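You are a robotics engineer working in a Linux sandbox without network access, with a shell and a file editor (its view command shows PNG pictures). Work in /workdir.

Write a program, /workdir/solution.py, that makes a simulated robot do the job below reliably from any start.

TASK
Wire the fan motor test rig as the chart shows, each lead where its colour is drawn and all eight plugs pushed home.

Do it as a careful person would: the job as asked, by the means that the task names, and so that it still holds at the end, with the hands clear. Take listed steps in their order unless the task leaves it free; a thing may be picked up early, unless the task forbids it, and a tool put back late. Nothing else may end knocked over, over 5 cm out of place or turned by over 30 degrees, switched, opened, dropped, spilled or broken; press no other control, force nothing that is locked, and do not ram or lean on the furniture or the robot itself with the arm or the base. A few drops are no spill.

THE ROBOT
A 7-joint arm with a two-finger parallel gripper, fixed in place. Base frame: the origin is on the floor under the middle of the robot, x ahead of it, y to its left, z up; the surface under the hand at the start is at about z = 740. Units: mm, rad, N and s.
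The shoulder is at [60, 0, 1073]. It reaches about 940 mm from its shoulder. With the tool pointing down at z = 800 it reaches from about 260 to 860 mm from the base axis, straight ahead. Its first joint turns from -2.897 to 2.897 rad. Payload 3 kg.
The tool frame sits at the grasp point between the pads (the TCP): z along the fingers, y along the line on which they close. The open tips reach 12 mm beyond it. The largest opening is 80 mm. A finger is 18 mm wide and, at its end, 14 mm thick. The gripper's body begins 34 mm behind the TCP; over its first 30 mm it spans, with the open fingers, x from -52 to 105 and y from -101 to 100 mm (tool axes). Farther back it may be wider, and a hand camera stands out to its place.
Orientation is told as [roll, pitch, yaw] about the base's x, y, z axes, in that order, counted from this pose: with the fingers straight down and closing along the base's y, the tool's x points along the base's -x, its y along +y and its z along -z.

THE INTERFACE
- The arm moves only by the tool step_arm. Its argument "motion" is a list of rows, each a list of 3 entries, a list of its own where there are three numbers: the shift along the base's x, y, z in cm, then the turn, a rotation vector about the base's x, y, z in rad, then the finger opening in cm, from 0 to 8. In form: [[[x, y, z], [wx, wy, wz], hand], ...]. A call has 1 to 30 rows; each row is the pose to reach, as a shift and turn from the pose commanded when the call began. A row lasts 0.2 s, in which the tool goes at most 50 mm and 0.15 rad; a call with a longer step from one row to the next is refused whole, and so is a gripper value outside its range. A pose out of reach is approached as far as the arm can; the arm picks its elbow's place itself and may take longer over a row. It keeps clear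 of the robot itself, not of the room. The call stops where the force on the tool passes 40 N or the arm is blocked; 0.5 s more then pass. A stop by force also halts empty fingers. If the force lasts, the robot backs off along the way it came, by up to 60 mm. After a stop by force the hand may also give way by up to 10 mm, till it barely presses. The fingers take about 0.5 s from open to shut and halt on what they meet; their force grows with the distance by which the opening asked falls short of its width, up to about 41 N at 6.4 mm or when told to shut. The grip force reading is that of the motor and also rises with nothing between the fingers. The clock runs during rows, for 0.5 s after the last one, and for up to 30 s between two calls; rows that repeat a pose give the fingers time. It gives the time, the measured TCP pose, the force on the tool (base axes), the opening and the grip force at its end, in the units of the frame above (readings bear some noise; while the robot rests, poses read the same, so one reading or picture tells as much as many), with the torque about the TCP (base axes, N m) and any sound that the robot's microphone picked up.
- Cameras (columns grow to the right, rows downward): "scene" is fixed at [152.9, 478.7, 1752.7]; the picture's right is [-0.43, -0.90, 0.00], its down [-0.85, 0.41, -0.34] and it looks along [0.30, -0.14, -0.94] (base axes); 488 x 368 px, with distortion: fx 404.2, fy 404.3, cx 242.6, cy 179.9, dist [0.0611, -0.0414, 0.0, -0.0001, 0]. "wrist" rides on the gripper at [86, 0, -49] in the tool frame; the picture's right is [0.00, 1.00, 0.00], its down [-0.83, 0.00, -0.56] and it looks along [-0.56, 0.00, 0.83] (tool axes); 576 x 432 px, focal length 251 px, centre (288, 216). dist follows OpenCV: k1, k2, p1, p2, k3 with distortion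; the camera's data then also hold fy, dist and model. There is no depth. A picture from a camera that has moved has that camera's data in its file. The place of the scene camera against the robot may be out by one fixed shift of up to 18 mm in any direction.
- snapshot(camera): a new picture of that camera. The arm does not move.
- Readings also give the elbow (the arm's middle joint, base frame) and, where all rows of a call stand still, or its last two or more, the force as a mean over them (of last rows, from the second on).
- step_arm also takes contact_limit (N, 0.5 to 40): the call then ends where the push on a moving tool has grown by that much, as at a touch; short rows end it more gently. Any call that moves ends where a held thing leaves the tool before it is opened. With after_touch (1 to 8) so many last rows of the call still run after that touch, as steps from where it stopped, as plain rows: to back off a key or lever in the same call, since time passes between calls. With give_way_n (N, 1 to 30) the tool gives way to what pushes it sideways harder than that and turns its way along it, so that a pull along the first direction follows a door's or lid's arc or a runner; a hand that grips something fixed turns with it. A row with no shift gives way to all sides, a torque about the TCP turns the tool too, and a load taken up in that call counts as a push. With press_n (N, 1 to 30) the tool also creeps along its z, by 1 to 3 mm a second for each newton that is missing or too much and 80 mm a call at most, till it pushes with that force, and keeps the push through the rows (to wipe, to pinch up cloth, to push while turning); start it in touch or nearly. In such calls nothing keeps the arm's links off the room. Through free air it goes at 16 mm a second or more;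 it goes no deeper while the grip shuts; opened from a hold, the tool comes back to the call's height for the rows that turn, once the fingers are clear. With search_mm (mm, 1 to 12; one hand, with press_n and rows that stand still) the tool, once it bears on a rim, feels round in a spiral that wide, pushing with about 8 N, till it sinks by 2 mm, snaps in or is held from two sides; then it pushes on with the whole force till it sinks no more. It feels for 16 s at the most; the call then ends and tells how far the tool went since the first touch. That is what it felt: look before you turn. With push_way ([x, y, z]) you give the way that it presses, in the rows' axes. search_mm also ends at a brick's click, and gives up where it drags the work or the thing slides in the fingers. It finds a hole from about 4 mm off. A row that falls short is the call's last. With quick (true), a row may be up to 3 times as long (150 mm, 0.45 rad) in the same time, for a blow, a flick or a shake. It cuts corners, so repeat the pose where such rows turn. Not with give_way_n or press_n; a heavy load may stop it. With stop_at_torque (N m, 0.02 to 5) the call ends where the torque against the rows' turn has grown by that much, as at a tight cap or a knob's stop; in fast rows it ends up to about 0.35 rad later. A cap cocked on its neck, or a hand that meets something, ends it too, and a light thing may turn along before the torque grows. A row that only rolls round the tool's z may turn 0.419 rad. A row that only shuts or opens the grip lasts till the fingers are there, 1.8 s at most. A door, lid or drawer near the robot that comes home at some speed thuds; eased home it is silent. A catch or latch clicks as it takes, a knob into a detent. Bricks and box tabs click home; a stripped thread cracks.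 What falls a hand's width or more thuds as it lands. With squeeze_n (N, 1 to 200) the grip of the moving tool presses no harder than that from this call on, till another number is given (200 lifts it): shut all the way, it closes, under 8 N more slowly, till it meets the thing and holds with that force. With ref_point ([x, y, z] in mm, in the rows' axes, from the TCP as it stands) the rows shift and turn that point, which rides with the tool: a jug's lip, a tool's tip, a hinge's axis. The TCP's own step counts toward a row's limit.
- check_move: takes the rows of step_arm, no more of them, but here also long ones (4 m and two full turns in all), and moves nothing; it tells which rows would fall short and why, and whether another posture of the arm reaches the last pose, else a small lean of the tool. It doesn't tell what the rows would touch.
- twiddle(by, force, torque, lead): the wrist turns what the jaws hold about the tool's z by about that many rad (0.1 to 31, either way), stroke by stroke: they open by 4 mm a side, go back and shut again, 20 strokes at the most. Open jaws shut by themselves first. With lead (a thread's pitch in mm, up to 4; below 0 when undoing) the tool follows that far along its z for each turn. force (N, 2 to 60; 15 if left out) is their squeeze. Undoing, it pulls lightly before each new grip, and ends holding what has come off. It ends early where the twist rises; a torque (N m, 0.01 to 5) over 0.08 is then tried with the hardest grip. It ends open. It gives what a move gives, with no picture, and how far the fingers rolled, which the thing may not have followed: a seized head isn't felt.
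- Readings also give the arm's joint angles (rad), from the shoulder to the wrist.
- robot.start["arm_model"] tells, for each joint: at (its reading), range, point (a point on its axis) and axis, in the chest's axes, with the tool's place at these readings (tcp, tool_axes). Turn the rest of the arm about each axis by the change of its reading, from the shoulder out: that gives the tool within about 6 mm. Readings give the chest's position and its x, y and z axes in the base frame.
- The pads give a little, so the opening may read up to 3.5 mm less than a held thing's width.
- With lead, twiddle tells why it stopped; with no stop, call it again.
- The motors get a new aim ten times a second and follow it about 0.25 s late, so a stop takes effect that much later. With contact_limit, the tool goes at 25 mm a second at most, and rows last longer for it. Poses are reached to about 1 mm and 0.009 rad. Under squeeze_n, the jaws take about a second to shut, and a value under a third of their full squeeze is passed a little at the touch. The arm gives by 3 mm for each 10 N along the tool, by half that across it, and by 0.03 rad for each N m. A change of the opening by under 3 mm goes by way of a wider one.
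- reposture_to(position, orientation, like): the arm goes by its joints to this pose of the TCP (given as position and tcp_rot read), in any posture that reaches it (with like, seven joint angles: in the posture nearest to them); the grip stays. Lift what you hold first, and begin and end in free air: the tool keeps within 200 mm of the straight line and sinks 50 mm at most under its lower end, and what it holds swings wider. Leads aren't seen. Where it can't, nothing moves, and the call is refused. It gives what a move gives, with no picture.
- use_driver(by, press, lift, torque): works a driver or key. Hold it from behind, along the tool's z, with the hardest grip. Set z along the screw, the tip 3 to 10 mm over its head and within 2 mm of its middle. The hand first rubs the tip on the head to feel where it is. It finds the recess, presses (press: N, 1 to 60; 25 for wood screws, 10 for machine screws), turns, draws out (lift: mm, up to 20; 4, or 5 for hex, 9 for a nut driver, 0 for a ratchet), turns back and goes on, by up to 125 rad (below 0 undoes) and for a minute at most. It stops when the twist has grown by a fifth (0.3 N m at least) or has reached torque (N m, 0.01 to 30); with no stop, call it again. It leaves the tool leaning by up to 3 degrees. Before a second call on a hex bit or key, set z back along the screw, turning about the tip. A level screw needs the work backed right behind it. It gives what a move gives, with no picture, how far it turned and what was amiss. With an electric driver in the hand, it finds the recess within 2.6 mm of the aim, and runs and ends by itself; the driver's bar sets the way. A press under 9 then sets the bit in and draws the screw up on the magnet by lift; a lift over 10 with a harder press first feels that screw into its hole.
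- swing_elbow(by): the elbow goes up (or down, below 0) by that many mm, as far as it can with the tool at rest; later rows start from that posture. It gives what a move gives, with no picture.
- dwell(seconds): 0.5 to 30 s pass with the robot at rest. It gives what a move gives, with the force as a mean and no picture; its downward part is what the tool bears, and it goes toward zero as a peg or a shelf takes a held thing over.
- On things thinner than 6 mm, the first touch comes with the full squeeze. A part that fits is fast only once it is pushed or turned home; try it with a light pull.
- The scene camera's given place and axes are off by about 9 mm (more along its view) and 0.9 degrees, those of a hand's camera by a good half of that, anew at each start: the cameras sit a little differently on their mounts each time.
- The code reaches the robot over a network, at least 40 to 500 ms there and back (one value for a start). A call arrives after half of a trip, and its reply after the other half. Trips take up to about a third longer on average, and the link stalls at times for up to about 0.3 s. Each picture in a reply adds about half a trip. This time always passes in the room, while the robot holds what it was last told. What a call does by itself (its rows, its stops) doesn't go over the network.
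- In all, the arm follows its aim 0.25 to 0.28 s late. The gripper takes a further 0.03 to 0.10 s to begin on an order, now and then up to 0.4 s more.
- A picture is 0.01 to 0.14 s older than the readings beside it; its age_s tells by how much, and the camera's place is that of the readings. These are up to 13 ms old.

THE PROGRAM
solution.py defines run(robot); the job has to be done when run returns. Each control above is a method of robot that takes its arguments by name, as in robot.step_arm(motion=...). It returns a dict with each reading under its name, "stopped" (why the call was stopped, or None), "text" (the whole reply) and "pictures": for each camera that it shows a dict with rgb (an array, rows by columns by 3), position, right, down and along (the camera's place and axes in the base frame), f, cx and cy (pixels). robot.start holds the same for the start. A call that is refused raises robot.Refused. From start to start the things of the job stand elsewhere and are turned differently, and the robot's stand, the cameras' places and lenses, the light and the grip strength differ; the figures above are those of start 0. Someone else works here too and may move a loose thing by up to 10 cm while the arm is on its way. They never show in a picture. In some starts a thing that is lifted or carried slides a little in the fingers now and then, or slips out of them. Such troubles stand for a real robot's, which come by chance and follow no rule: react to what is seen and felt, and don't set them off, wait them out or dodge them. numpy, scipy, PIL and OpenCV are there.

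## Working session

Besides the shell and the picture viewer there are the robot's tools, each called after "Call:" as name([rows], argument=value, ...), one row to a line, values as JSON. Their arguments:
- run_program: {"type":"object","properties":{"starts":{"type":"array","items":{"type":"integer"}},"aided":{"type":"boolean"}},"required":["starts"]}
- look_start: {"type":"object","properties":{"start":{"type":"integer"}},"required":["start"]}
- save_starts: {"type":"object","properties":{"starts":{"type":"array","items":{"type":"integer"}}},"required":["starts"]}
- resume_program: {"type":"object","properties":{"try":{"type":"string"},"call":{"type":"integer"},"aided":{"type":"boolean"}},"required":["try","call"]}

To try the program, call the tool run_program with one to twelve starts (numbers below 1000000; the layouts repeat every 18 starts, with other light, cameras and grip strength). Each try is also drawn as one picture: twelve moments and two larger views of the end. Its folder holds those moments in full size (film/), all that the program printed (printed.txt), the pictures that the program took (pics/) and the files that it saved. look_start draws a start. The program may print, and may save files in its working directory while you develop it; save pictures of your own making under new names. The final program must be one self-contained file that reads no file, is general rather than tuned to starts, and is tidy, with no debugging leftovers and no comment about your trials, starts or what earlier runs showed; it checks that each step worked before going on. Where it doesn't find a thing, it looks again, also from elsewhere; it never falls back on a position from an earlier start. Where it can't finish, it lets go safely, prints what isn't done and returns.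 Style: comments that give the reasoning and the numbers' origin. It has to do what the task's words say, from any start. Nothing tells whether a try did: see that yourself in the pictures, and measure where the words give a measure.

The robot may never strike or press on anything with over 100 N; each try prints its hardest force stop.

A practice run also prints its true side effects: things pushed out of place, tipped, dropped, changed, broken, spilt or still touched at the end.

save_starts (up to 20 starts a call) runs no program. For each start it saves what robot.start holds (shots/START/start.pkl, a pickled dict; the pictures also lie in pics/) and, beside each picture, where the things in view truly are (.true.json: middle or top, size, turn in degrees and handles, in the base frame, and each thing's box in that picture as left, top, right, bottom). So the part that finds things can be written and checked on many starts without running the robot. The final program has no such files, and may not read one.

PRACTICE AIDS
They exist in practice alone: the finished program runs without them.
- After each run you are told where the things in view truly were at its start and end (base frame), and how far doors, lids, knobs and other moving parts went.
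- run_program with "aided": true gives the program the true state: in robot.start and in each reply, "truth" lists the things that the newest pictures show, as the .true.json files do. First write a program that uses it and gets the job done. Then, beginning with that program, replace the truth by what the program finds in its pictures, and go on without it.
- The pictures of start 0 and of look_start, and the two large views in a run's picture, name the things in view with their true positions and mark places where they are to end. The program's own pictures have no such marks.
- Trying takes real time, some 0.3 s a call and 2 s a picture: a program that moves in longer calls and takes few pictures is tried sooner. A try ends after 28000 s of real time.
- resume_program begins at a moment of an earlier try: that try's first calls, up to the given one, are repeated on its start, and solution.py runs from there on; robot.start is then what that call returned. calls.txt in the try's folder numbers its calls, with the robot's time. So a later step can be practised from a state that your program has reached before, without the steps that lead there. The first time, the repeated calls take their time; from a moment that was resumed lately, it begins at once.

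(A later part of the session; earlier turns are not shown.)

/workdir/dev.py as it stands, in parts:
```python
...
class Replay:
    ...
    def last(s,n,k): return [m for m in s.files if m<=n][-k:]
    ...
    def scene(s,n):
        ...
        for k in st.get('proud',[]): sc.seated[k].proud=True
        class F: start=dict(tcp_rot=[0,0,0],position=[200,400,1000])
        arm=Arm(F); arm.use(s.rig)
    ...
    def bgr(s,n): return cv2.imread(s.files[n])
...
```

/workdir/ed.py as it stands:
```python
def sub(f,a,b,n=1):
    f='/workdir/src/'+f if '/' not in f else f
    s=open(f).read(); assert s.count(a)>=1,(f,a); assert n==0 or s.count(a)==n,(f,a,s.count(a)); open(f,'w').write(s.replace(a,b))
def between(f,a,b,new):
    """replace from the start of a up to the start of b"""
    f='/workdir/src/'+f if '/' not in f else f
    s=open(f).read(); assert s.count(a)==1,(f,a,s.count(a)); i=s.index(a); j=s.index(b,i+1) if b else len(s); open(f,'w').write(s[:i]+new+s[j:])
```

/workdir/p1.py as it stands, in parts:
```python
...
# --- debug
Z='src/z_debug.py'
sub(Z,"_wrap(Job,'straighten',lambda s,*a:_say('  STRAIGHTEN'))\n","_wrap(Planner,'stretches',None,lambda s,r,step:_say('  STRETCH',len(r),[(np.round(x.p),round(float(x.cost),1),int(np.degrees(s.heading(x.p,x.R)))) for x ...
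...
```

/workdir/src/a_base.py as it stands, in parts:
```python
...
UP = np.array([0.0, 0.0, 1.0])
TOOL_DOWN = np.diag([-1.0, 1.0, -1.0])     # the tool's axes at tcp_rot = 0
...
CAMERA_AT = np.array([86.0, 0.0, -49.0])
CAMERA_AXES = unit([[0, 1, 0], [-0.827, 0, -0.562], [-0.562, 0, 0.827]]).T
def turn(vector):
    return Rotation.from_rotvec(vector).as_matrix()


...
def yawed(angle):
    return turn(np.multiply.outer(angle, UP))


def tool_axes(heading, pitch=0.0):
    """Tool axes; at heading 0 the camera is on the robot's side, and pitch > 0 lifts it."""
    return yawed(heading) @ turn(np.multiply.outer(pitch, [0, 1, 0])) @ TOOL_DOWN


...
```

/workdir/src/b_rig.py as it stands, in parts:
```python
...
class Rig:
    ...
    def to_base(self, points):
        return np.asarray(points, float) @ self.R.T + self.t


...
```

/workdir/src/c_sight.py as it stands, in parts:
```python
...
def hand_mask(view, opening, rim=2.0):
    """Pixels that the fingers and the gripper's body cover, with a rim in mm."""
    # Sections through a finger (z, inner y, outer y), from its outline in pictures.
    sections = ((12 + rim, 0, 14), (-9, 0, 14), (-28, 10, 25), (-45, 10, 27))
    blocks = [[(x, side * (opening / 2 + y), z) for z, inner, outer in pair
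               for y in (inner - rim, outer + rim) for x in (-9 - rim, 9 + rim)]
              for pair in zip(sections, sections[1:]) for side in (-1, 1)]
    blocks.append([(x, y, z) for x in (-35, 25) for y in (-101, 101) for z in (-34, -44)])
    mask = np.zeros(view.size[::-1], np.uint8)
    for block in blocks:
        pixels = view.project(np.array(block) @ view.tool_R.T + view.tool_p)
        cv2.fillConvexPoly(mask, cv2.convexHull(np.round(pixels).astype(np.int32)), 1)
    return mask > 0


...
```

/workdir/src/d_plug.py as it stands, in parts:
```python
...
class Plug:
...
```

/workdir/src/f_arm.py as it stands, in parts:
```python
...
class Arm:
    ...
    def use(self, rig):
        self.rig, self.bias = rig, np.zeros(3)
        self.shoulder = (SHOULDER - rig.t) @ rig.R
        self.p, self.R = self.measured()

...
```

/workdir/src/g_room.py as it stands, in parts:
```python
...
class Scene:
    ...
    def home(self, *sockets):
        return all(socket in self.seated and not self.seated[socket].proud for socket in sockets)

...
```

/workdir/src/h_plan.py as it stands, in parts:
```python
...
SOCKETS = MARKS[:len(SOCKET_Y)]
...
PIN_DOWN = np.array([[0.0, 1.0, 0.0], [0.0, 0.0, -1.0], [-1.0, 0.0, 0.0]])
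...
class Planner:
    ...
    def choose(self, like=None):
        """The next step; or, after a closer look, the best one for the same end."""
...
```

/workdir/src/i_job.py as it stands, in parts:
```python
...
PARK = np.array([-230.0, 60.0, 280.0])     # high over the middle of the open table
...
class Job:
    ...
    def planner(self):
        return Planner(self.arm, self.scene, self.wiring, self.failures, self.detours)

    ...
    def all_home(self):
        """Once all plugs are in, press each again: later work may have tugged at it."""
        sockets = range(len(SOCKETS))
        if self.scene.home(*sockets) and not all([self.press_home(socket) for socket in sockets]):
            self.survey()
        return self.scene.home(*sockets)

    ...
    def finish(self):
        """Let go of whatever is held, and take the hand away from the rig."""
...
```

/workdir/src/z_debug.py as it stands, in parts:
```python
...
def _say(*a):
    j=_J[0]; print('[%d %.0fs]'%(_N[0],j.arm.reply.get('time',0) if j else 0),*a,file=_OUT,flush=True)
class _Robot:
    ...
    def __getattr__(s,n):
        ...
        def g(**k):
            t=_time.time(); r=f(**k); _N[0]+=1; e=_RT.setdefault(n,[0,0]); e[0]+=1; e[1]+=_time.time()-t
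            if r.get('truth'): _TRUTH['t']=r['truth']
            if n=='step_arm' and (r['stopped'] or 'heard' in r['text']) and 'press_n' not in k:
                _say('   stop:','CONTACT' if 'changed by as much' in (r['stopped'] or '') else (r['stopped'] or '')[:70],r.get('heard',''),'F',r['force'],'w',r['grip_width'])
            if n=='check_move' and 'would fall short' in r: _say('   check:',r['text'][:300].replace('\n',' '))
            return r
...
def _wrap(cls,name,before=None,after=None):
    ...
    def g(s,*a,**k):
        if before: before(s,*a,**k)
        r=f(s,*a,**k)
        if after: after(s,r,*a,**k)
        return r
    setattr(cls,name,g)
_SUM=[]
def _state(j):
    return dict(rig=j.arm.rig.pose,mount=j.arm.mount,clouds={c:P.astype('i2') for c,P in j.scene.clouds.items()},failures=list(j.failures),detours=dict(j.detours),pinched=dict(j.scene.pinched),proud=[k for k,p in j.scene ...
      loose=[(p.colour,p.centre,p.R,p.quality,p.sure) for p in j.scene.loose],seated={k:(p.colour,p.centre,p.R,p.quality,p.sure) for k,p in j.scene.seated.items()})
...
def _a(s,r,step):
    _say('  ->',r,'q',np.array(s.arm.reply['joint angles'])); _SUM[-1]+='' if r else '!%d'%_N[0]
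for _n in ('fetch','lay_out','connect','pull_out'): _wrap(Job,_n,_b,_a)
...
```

```bash
cd /workdir && python - <<'E'
from ed import *
sub('z_debug.py','''        if before: before(s,*a,**k)
        r=f(s,*a,**k)
        if after: after(s,r,*a,**k)
''','''        try:
            if before: before(s,*a,**k)
        except Exception: _say('HOOK',name,_tb.format_exc()[-200:])
        r=f(s,*a,**k)
        try:
            if after: after(s,r,*a,**k)
        except Exception: _say('HOOK',name,_tb.format_exc()[-200:])
''')
E
cat > mock.py <<'E'
from dev import *
os.makedirs('/tmp/mock',exist_ok=True); os.chdir('/tmp/mock'); exec(open('/workdir/src/z_debug.py').read())
class Fake:
    class Refused(Exception): pass
    def __init__(s,R,n):
        s.p=R.rig.to_base(PARK); s.R=R.rig.R@tool_axes(0); s.w=80; s.img=R.bgr(R.last(n,1)[0])[...,::-1]; s.start=s.reply(); s.lift=0; s.rig=R.rig
    def reply(s,text=''):
        return {'position':list(s.p),'tcp_rot':list(Rotation.from_matrix(s.R@TOOL_DOWN.T).as_euler('xyz')),'stopped':None,'text':text,'grip_width':s.w,'force':[0,0,0],'torque':[0,0,0],'joint angles':[0]*7,'time':0}
    def step_arm(s,motion,**k):
        assert 1<=len(motion)<=30
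        d,w,h=motion[-1]; s.p=s.p+10*np.array(d); s.R=turn(w)@s.R; s.w=max(10*h,13.4)
        if k.get('press_n')==4: s.p[2]=s.rig.t[2]+98.3+s.lift
        return s.reply('snap' if k.get('press_n')==15 else '')
    def check_move(s,motion): return {}
    def reposture_to(s,position,orientation,like): s.p=np.array(position); s.R=yawed(orientation[2])@TOOL_DOWN; return s.reply()
    def snapshot(s,camera):
        A=s.R@CAMERA_AXES
        return {**s.reply(),'pictures':{'wrist':dict(rgb=s.img,position=s.p+s.R@CAMERA_AT,right=A[:,0],down=A[:,1],along=A[:,2],f=251,cx=288,cy=216)}}
def job(run,n):
    R=Replay(run); P=R.scene(n); f=Fake(R,n); j=Job(_Robot(f)); j.arm.use(R.rig); j.scene=P.scene; j.wiring=P.wiring or R.states[max(R.states)]['wiring']
    j.sees=lambda *a:True; j.check_hold=lambda s:True
    return j,f
for lift in (0,3):
    j,f=job('026_86',1249); f.lift=lift; sc=j.scene; k=3
    sc.loose=[p for p in sc.loose if p.colour!='black']; pl=Plug('black',SOCKETS[k]+20*UP,yawed(np.pi)@PIN_DOWN); pl.proud=True; pl.sure=1; sc.seated[k]=pl; sc.pinched[k]=1
    s=j.planner().choose(); s=j.planner().choose(s); print(getattr(j,s.kind)(s),sc.home(3),sc.pinched,j.all_home())
j,f=job('026_80',1638); s=j.planner().choose(); s=j.planner().choose(s); print(getattr(j,s.kind)(s))
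j,f=job('026_80',1252); s=j.planner().choose(); print(getattr(j,s.kind)(s))
j,f=job('026_84',421); s=j.planner().choose(); print(getattr(j,s.kind)(s)); j.views={1:1}; j.finish()
print(open('log.txt').read())
E
python mock.py 2>&1 | cut -c1-150 | grep -v edges
```

```text
True True Counter({3: 1}) False
False False Counter({3: 2}) False
True
True
True
[0 0s]   STRETCH 3 [(array([-138.,  -18.,  174.]), 1.7, 120)]
[0 0s]   STRETCH 4 [(array([-138.,  -16.,  178.]), 1.7, 120)]
[0 0s]   STRETCH 4 [(array([-136.,  -20.,  176.]), 1.7, 120)]
[0 0s]   STRETCH 4 [(array([-136.,  -15.,  178.]), 2.4, 210)]
[0 0s]   STRETCH 4 [(array([-139.,  -15.,  179.]), 2.7, 213)]
[0 0s]   STRETCH 3 [(array([-139.,  -15.,  179.]), 2.8, 206)]
[0 0s]   STRETCH 5 [(array([-138.,  -18.,  174.]), 2.9, -59)]
[0 0s]   STRETCH 5 [(array([-191.,  -60.,  171.]), 3.2, -45)]
[0 0s]   STRETCH 5 [(array([-136.,  -20.,  176.]), 2.8, -59)]
[0 0s]   STRETCH 5 [(array([-139.,  -15.,  179.]), 2.0, 26)]
[0 0s]   STRETCH 5 [(array([-139.,  -15.,  179.]), 1.7, 30)]
[0 0s]   STRETCH 6 [(array([-134.,  -14.,  178.]), 2.4, 22)]
[0 0s] rough connect black c0.8 at[ 0 57 72] h0 t0 a0 q1.00 s1.0 sock3
[0 0s]   STRETCH 3 [(array([-138.,  -18.,  174.]), 1.7, 120)]
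[0 0s]   STRETCH 4 [(array([-138.,  -16.,  178.]), 1.7, 120)]
[0 0s]   STRETCH 4 [(array([-136.,  -20.,  176.]), 1.7, 120)]
[0 0s]   STRETCH 4 [(array([-136.,  -15.,  178.]), 2.4, 210)]
[0 0s]   STRETCH 4 [(array([-139.,  -15.,  179.]), 2.7, 213)]
[0 0s]   STRETCH 3 [(array([-139.,  -15.,  179.]), 2.8, 206)]
[0 0s]   STRETCH 5 [(array([-138.,  -18.,  174.]), 2.9, -59)]
[0 0s]   STRETCH 5 [(array([-191.,  -60.,  171.]), 3.2, -45)]
[0 0s]   STRETCH 5 [(array([-136.,  -20.,  176.]), 2.8, -59)]
[0 0s]   STRETCH 5 [(array([-139.,  -15.,  179.]), 2.0, 26)]
[0 0s]   STRETCH 5 [(array([-139.,  -15.,  179.]), 1.7, 30)]
[0 0s]   STRETCH 6 [(array([-134.,  -14.,  178.]), 2.4, 22)]
[0 0s] STEP connect black c0.8 at[ 0 57 72] h0 t0 a0 q1.00 s1.0 sock3 
[6 0s]   take True w 13.4 off [-0.  0.  0.]
[7 0s]   STRETCH 3 [(array([-138.,  -18.,  174.]), 1.7, 120)]
[10 0s]   TAUT
[14 0s]   taut at 479
[17 0s]   seat h30 c2.2
[17 0s]   SWEEP
[37 0s]   P15 z87.5 F0  []
[43 0s]   TWIST False left -30
[50 0s]   HOME 3 True -9.0 F0 light 0.0 true []
[50 0s]   insert True
[50 0s]   -> True q [0 0 0 0 0 0 0]
[50 0s]   STRETCH 3 [(array([-138.,  -18.,  174.]), 1.7, 120)]
[50 0s]   STRETCH 4 [(array([-138.,  -16.,  178.]), 1.7, 120)]
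[50 0s]   STRETCH 4 [(array([-136.,  -20.,  176.]), 1.7, 120)]
[50 0s]   STRETCH 4 [(array([-136.,  -15.,  178.]), 2.4, 210)]
[50 0s]   STRETCH 4 [(array([-139.,  -15.,  179.]), 2.7, 213)]
[50 0s]   STRETCH 3 [(array([-139.,  -15.,  179.]), 2.8, 206)]
[50 0s]   STRETCH 5 [(array([-138.,  -18.,  174.]), 2.9, -59)]
[50 0s]   STRETCH 5 [(array([-191.,  -60.,  171.]), 3.2, -45)]
[50 0s]   STRETCH 5 [(array([-136.,  -20.,  176.]), 2.8, -59)]
[50 0s]   STRETCH 5 [(array([-139.,  -15.,  179.]), 2.0, 26)]
[50 0s]   STRETCH 5 [(array([-139.,  -15.,  179.]), 1.7, 30)]
[50 0s]   STRETCH 6 [(array([-134.,  -14.,  178.]), 2.4, 22)]
[50 0s] rough connect black c0.8 at[ 0 57 72] h0 t0 a0 q1.00 s1.0 sock3
[50 0s]   STRETCH 3 [(array([-138.,  -18.,  174.]), 1.7, 120)]
[50 0s]   STRETCH 4 [(array([-138.,  -16.,  178.]), 1.7, 120)]
[50 0s]   STRETCH 4 [(array([-136.,  -20.,  176.]), 1.7, 120)]
[50 0s]   STRETCH 4 [(array([-136.,  -15.,  178.]), 2.4, 210)]
[50 0s]   STRETCH 4 [(array([-139.,  -15.,  179.]), 2.7, 213)]
[50 0s]   STRETCH 3 [(array([-139.,  -15.,  179.]), 2.8, 206)]
[50 0s]   STRETCH 5 [(array([-138.,  -18.,  174.]), 2.9, -59)]
[50 0s]   STRETCH 5 [(array([-191.,  -60.,  171.]), 3.2, -45)]
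[50 0s]   STRETCH 5 [(array([-136.,  -20.,  176.]), 2.8, -59)]
[50 0s]   STRETCH 5 [(array([-139.,  -15.,  179.]), 2.0, 26)]
[50 0s]   STRETCH 5 [(array([-139.,  -15.,  179.]), 1.7, 30)]
[50 0s]   STRETCH 6 [(array([-134.,  -14.,  178.]), 2.4, 22)]
[50 0s] STEP connect black c0.8 at[ 0 57 72] h0 t0 a0 q1.00 s1.0 sock3 
[56 0s]   take True w 13.4 off [-0.  0.  0.]
[57 0s]   STRETCH 3 [(array([-138.,  -18.,  174.]), 1.7, 120)]
[60 0s]   TAUT
[64 0s]   taut at 479
[67 0s]   seat h30 c2.2
[67 0s]   SWEEP
[87 0s]   P15 z87.5 F0  []
[93 0s]   TWIST False left -30
[100 0s]   HOME 3 False -9.0 F0 light 3.0 true []
[100 0s]   insert False
[100 0s]   -> False q [0 0 0 0 0 0 0]
[100 0s] rough lay_out yellow c2.8 at[-224  158   15] h21 t15 a-145 q0.72 s2.6
[100 0s] STEP lay_out yellow c7.4 at[-224  158   15] h21 t15 a-145 q0.72 s2.6 
[106 0s]   take True w 13.4 off [ 0.  0. -0.]
[110 0s]   TAUT
[114 0s]   taut at 479
[121 0s]   laid True [-145.  114.] h-10
[121 0s]   -> True q [0 0 0 0 0 0 0]
[121 0s] rough lay_out blue c3.0 at[-171 -241    7] h-50 t0 a90 q0.65 s1.9
[121 0s] STEP lay_out blue c3.0 at[-171 -241    7] h-50 t0 a90 q0.65 s1.9 
[127 0s]   take True w 13.4 off [ 0. -0. -0.]
[137 0s]   laid True [-198. -290.] h-119
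[137 0s]   -> True q [0 0 0 0 0 0 0]
[137 0s] rough lay_out yellow c4.9 at[-164  -59   17] h17 t24 a90 q0.66 s1.3
[137 0s] STEP lay_out yellow c4.9 at[-164  -59   17] h17 t24 a90 q0.66 s1.3 
[143 0s]   take True w 13.4 off [0. 0. 0.]
[153 0s]   laid True [-189.   81.] h-6
[153 0s]   -> True q [0 0 0 0 0 0 0]
```

```bash
cd /workdir && ls && cat build.sh && cat short.py && wc -l src/*.py && cat src/z_debug.py
```

```text
ba0.py
build.sh
cache
dev.py
ed.py
ev.py
exp1.py
exp2.py
exp3.py
exp4.py
exp_flip.py
fails.py
h.npy
kin.py
lg.py
lh.py
lib0.py
m1.py
m2.py
mkcache.py
mkres.py
mock.py
mont.py
p1.py
p2.py
p3.py
pics
res.py
runs
short.py
short3.py
shots
solution.py
src
src_old013
src_old014
src_old018
src_old023
src_old026
start0
t10.py
t11.py
t12.py
t13.py
t14.py
t15.py
t16.py
t17.py
t18.py
t19.py
t2.py
t20.py
t21.py
t22.py
t23.py
t24.py
t25.py
t26.py
t27.py
t28.py
t29.py
t3.py
t30.py
t31.py
t32.py
t33.py
t34.py
t35.py
t36.py
t37.py
t38.py
t4.py
t40.py
t41.py
t42.py
t43.py
t44.py
t45.py
t46.py
t5.py
t6.py
t7.py
t8.py
t9.py
t_cal.py
t_rig.py
t_view.py
v
#!/bin/bash
cd /workdir
python - "$@" <<'P'
import glob,sys
files=sorted(glob.glob('src/[a-y]_*.py'))+[f if f!='debug' else 'src/z_debug.py' for f in sys.argv[1:]]
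open('solution.py','w').write('\n\n'.join(open(f).read().rstrip('\n')+'\n' for f in files))
P
python -c "import ast;ast.parse(open('solution.py').read())" && wc -l solution.py
_CAP[:]=[36,13]
    96 src/a_base.py
   136 src/b_rig.py
   211 src/c_sight.py
    41 src/c_wiring.py
   251 src/d_plug.py
    86 src/e_cable.py
   171 src/f_arm.py
   157 src/g_room.py
   385 src/h_plan.py
   604 src/i_job.py
   138 src/z_debug.py
  2276 total

import time as _time, pickle as _pickle, traceback as _tb
np.set_printoptions(precision=1, suppress=True, linewidth=200)
_T0=_time.time(); _LOG=[]; _J=[None]; _N=[0]; _TRUTH={}; _OUT=open('log.txt','w'); _RT={}
_BGR=dict(red=(40,40,255),yellow=(0,210,230),blue=(255,110,30),black=(0,0,0))
def _say(*a):
    j=_J[0]; print('[%d %.0fs]'%(_N[0],j.arm.reply.get('time',0) if j else 0),*a,file=_OUT,flush=True)
class _Robot:
    def __init__(s,r): s._r=r; s.start=r.start; s.Refused=r.Refused
    def __getattr__(s,n):
        f=getattr(s._r,n)
        def g(**k):
            t=_time.time(); r=f(**k); _N[0]+=1; e=_RT.setdefault(n,[0,0]); e[0]+=1; e[1]+=_time.time()-t
            if r.get('truth'): _TRUTH['t']=r['truth']
            if n=='step_arm' and (r['stopped'] or 'heard' in r['text']) and 'press_n' not in k:
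                _say('   stop:','CONTACT' if 'changed by as much' in (r['stopped'] or '') else (r['stopped'] or '')[:70],r.get('heard',''),'F',r['force'],'w',r['grip_width'])
            if n=='check_move' and 'would fall short' in r: _say('   check:',r['text'][:300].replace('\n',' '))
            return r
        return g
def _desc(s):
    if not s: return '-'
    arm=_J[0].arm
    h,t,_=arm.angles(s.p,s.R); o='%s %s c%.1f at%s h%d t%d'%(s.kind,s.colour,s.cost,np.round(s.at).astype(int),np.degrees(h),np.degrees(np.linalg.norm(t)))
    if s.kind!='fetch': o+=' a%d q%.2f s%.1f'%(round(np.degrees(slant_of(s.hold))),s.plug.quality,s.plug.sure)
    if s.kind=='connect': o+=' sock%d'%s.socket
    if s.kind=='fetch': o+=' hang%d(hid%d) end%s pz%.1f spot%s'%(s.hang,s.end.hidden,np.round(s.end.at).astype(int),s.p[2],s.spot[:2])
    return o
def _true(colour):
    rig=_J[0].arm.rig
    return [((np.array(o['centre'])-[*rig.t[:2],740])@rig.R,o['tilt']) for o in _TRUTH.get('t',[]) if o['name'].startswith(colour) and 'plug' in o['name']]
def _err(plug):
    T=_true(plug.colour)
    if not T: return ''
    c,t=min(T,key=lambda x:np.linalg.norm(x[0]-plug.at(9,4.5,0)))
    return 'err%s dt%d'%(plug.at(9,4.5,0)-c,np.degrees(np.arccos(np.clip(-plug.axis[2],-1,1)))-t)
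def _draw(j,step=None):
    im=np.full((460,950,3),235,'u1'); f=lambda p:tuple(int(x) for x in (475-p[1],155-p[0]))
    for n,b in SOLIDS.items():
        a=np.array(b).T; cv2.rectangle(im,f(a[0]),f(a[1]),(150,190,150),1)
    for y in SOCKET_Y: cv2.circle(im,f([0,y]),3,(150,190,150),1)
    for c,P in j.scene.clouds.items():
        P=P[np.argsort(P[:,2])]; k=np.minimum(P[:,2:]/130,.7); col=np.array(_BGR[c])*(1-k)+k*np.array((255,255,255) if c!='black' else (255,0,255))
        u,v=np.clip(475-P[:,1],0,948).astype(int),np.clip(155-P[:,0],0,458).astype(int)
        for a in (0,1):
            for b in (0,1): im[v+a,u+b]=col
    for p in j.scene.all_plugs():
        col=(0,160,0) if p.known else (160,160,160)
        cv2.line(im,f(p.at(-17,0,0)),f(p.tip),col,2); cv2.line(im,f(p.at(6,0,0)),f(p.at(6,16,0)),col,2)
    if step:
        for sgn in (-1,1): cv2.line(im,f(step.p+step.R@[-9,sgn*12,5]),f(step.p+step.R@[9,sgn*12,5]),(255,0,255),3)
        to=step.spot if step.kind=='fetch' else SOCKETS[step.socket] if step.kind=='connect' else step.p
        cv2.arrowedLine(im,f(step.p),f(to),(255,0,255),1,tipLength=0.05)
        if step.kind=='fetch': cv2.line(im,f(to),f(step.rest),(255,0,255),1)
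    cv2.putText(im,'%d %s'%(_N[0],step.kind if step else ''),(10,25),0,.8,(0,0,0),2)
    cv2.imwrite('plan%04d.png'%_N[0],im)
def _wrap(cls,name,before=None,after=None):
    f=getattr(cls,name)
    def g(s,*a,**k):
        try:
            if before: before(s,*a,**k)
        except Exception: _say('HOOK',name,_tb.format_exc()[-200:])
        r=f(s,*a,**k)
        try:
            if after: after(s,r,*a,**k)
        except Exception: _say('HOOK',name,_tb.format_exc()[-200:])
        return r
    setattr(cls,name,g)
_SUM=[]
def _state(j):
    return dict(rig=j.arm.rig.pose,mount=j.arm.mount,clouds={c:P.astype('i2') for c,P in j.scene.clouds.items()},failures=list(j.failures),detours=dict(j.detours),pinched=dict(j.scene.pinched),proud=[k for k,p in j.scene.seated.items() if p.proud],wiring=j.wiring,
      loose=[(p.colour,p.centre,p.R,p.quality,p.sure) for p in j.scene.loose],seated={k:(p.colour,p.centre,p.R,p.quality,p.sure) for k,p in j.scene.seated.items()})
def _b(s,step):
    _say('STEP',_desc(step),_err(step.plug) if step.kind!='fetch' else ''); _draw(s,step); _LOG.append(('state',_N[0],_state(s))); _SUM.append('%s%s'%(step.kind[0].upper(),step.colour[:3]))
def _a(s,r,step):
    _say('  ->',r,'q',np.array(s.arm.reply['joint angles'])); _SUM[-1]+='' if r else '!%d'%_N[0]
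for _n in ('fetch','lay_out','connect','pull_out'): _wrap(Job,_n,_b,_a)
_wrap(Planner,'choose',None,lambda s,r,like=None:_say('rough' if like is None else 'fine ',_desc(r)) if like is None or r is None or np.linalg.norm(r.at-like.at)>55 else None)
_wrap(Job,'take',None,lambda s,r,step,*a:_say('  take',r,'w',s.arm.width,'off',s.arm.measured()[0]-step.p))
_wrap(Job,'unwind',lambda s:_say('  unwind',s.arm.p,np.array(s.arm.reply['joint angles'])))
_wrap(Job,'set_down',lambda s,*a:_say('  set_down',s.arm.p,'w',s.arm.width))
_wrap(Job,'sees',None,lambda s,r,*a:None if r else _say('  not seen'))
def _held(s,step):
    R=s.arm.R@step.hold[1].T; p=Plug(step.colour,s.arm.p-R@step.hold[0],R); T=_true(p.colour)
    if not T: return ''
    rig=s.arm.rig; o=min([o for o in _TRUTH['t'] if o['name'].startswith(p.colour) and 'plug' in o['name']],key=lambda o:np.linalg.norm((np.array(o['centre'])-[*rig.t[:2],740])@rig.R-p.centre))
    return '%s dt%d'%(np.round((p.at(9,4.5,0)-(np.array(o['centre'])-[*rig.t[:2],740])@rig.R)@R).astype(int),np.degrees(np.arccos(np.clip(-p.axis[2],-1,1)))-o['tilt'])
_ck=Job.check_hold
def _h(s,step):
    h0=step.hold; r=_ck(s,step); h1=step.hold; step.hold=h0; e0=_held(s,step); step.hold=h1
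    _say('  held',r,'w',s.arm.width,e0,'>',_held(s,step),'' if e0 else 'fix%s a%d'%(h1[0]-h0[0],np.degrees(slant_of(h1)-slant_of(h0))))
    _LOG.append(('held',_N[0],step.colour,h0,s.arm.width,_TRUTH.get('t'))); return r
Job.check_hold=_h
_wrap(Job,'insert',None,lambda s,r,step:_say('  insert',r))
_wrap(Job,'press_home',None,lambda s,r,k:_say('  HOME',k,r and s.scene.home(k),_HH[0],'light %.1f'%_HH[1],'true',[round(float(c[2]),1) for c,t in sum((_true(c) for c in COLOURS),[]) if np.hypot(c[0],c[1]-SOCKET_Y[k])<12]))
_HH=[0,0]
_wrap(Job,'draw_taut',lambda s,*a:_say('  TAUT'))
_wrap(Job,'arc_over',lambda s,*a:_say('  ARC'))
_cs=caught_side
def caught_side(v,plain):
    r=_cs(v,plain); n=int((plain&(edge_strength(v)>.04)).sum())
    if n>35: _say('  CAUGHT' if r else '  edges',r,n)
    return r
_wrap(Job,'shed',lambda s,*a:_say('  SHED'))
_wrap(Job,'step_aside',lambda s,*a:_say('  ASIDE',a))
_wrap(Planner,'stretches',None,lambda s,r,step:_say('  STRETCH',len(r),[(np.round(x.p),round(float(x.cost),1),int(np.degrees(s.heading(x.p,x.R)))) for x in r[:1]]))
_wrap(Job,'draw_taut',None,lambda s,r,a:_say('  taut at %d'%np.linalg.norm(s.arm.p-a)))
_wrap(Job,'turn_to_front',None,lambda s,r,p:_say('  TWIST',r,'left %d'%np.degrees(np.arctan2(p.R[1,1],-p.R[0,1]))))
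_wrap(Job,'sweep',lambda s,*a:_say('  SWEEP'))
_wrap(Job,'lay_plug',None,lambda s,r,step:_say('  laid',r,np.round(s.arm.p[:2]),'h%d'%np.degrees(s.arm.angles(s.arm.p,s.arm.R)[0])))
_wrap(Job,'carry_to',None,lambda s,r,places,f:_say('  carry_to FAILED',len(places)) if not r else _say('  seat h%d c%.1f'%(np.degrees(s.arm.angles(r.p,r.R)[0]),r.cost)) if hasattr(r,'frame') else None)
_wrap(Arm,'press',None,lambda s,r,f,**k:None if f<5 else _say('  P%d z%.1f F%d'%(f,s.p[2],s.reply['force'][2]),s.reply.get('heard',''),np.round(s.reply.get('the tool went since the first touch',[])).astype(int) if k else ''))
def _g(s,r,*poses,**k):
    if 'stop_at_torque' in k: _say('  torque',np.array(s.reply['torque'])*10,s.reply['stopped'])
    if k.get('contact_limit')==25: _HH[0]='%.1f F%d'%(s.measured()[0][2]-98.3,s.reply['force'][2])
    if not r and not s.reply['stopped']: _say('   short',s.p,'wanted',poses[-1][0] if poses else None,np.array(s.reply['joint angles']))
_wrap(Arm,'go',None,_g)
_wrap(Arm,'picture',None,lambda s,r:(_LOG.append(('pic',_N[0],s.width)),_HH.__setitem__(1,s.p[2]-98.3)))
_wrap(Scene,'update',None,lambda s,r,views,low,high:_LOG.append(('update',_N[0],len(views),low,high,_TRUTH.get('t'))))
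_wrap(Job,'read_wiring',None,lambda s,r:_say('wiring',s.wiring))
_cal=calibrate
def calibrate(*a):
    r=_cal(*a); _say('agree',r[2]); return r
_init=Job.__init__
def _i(s,robot): _init(s,robot); _J[0]=s
Job.__init__=_i
_CAP=[99,99]
_pl=Job.look_closely
def _lc(s,p):
    if len(_SUM)>=_CAP[0] or sum('!' in x for x in _SUM)>=_CAP[1]: raise Stuck('cap')
    return _pl(s,p)
Job.look_closely=_lc
_run=run
def run(robot):
    try: _run(_Robot(robot))
    except Exception: print(_tb.format_exc()[-900:])
    j=_J[0]; _draw(j); _LOG.append(('state',_N[0],_state(j))); _pickle.dump(_LOG,open('log.pkl','wb'))
    _say(_RT,_time.process_time())
    print('home',sum(j.scene.home(k) for k in range(8)),' '.join(_SUM),'| calls',_N[0],'sim %d real %d'%(j.arm.reply['time'],_time.time()-_T0))
```

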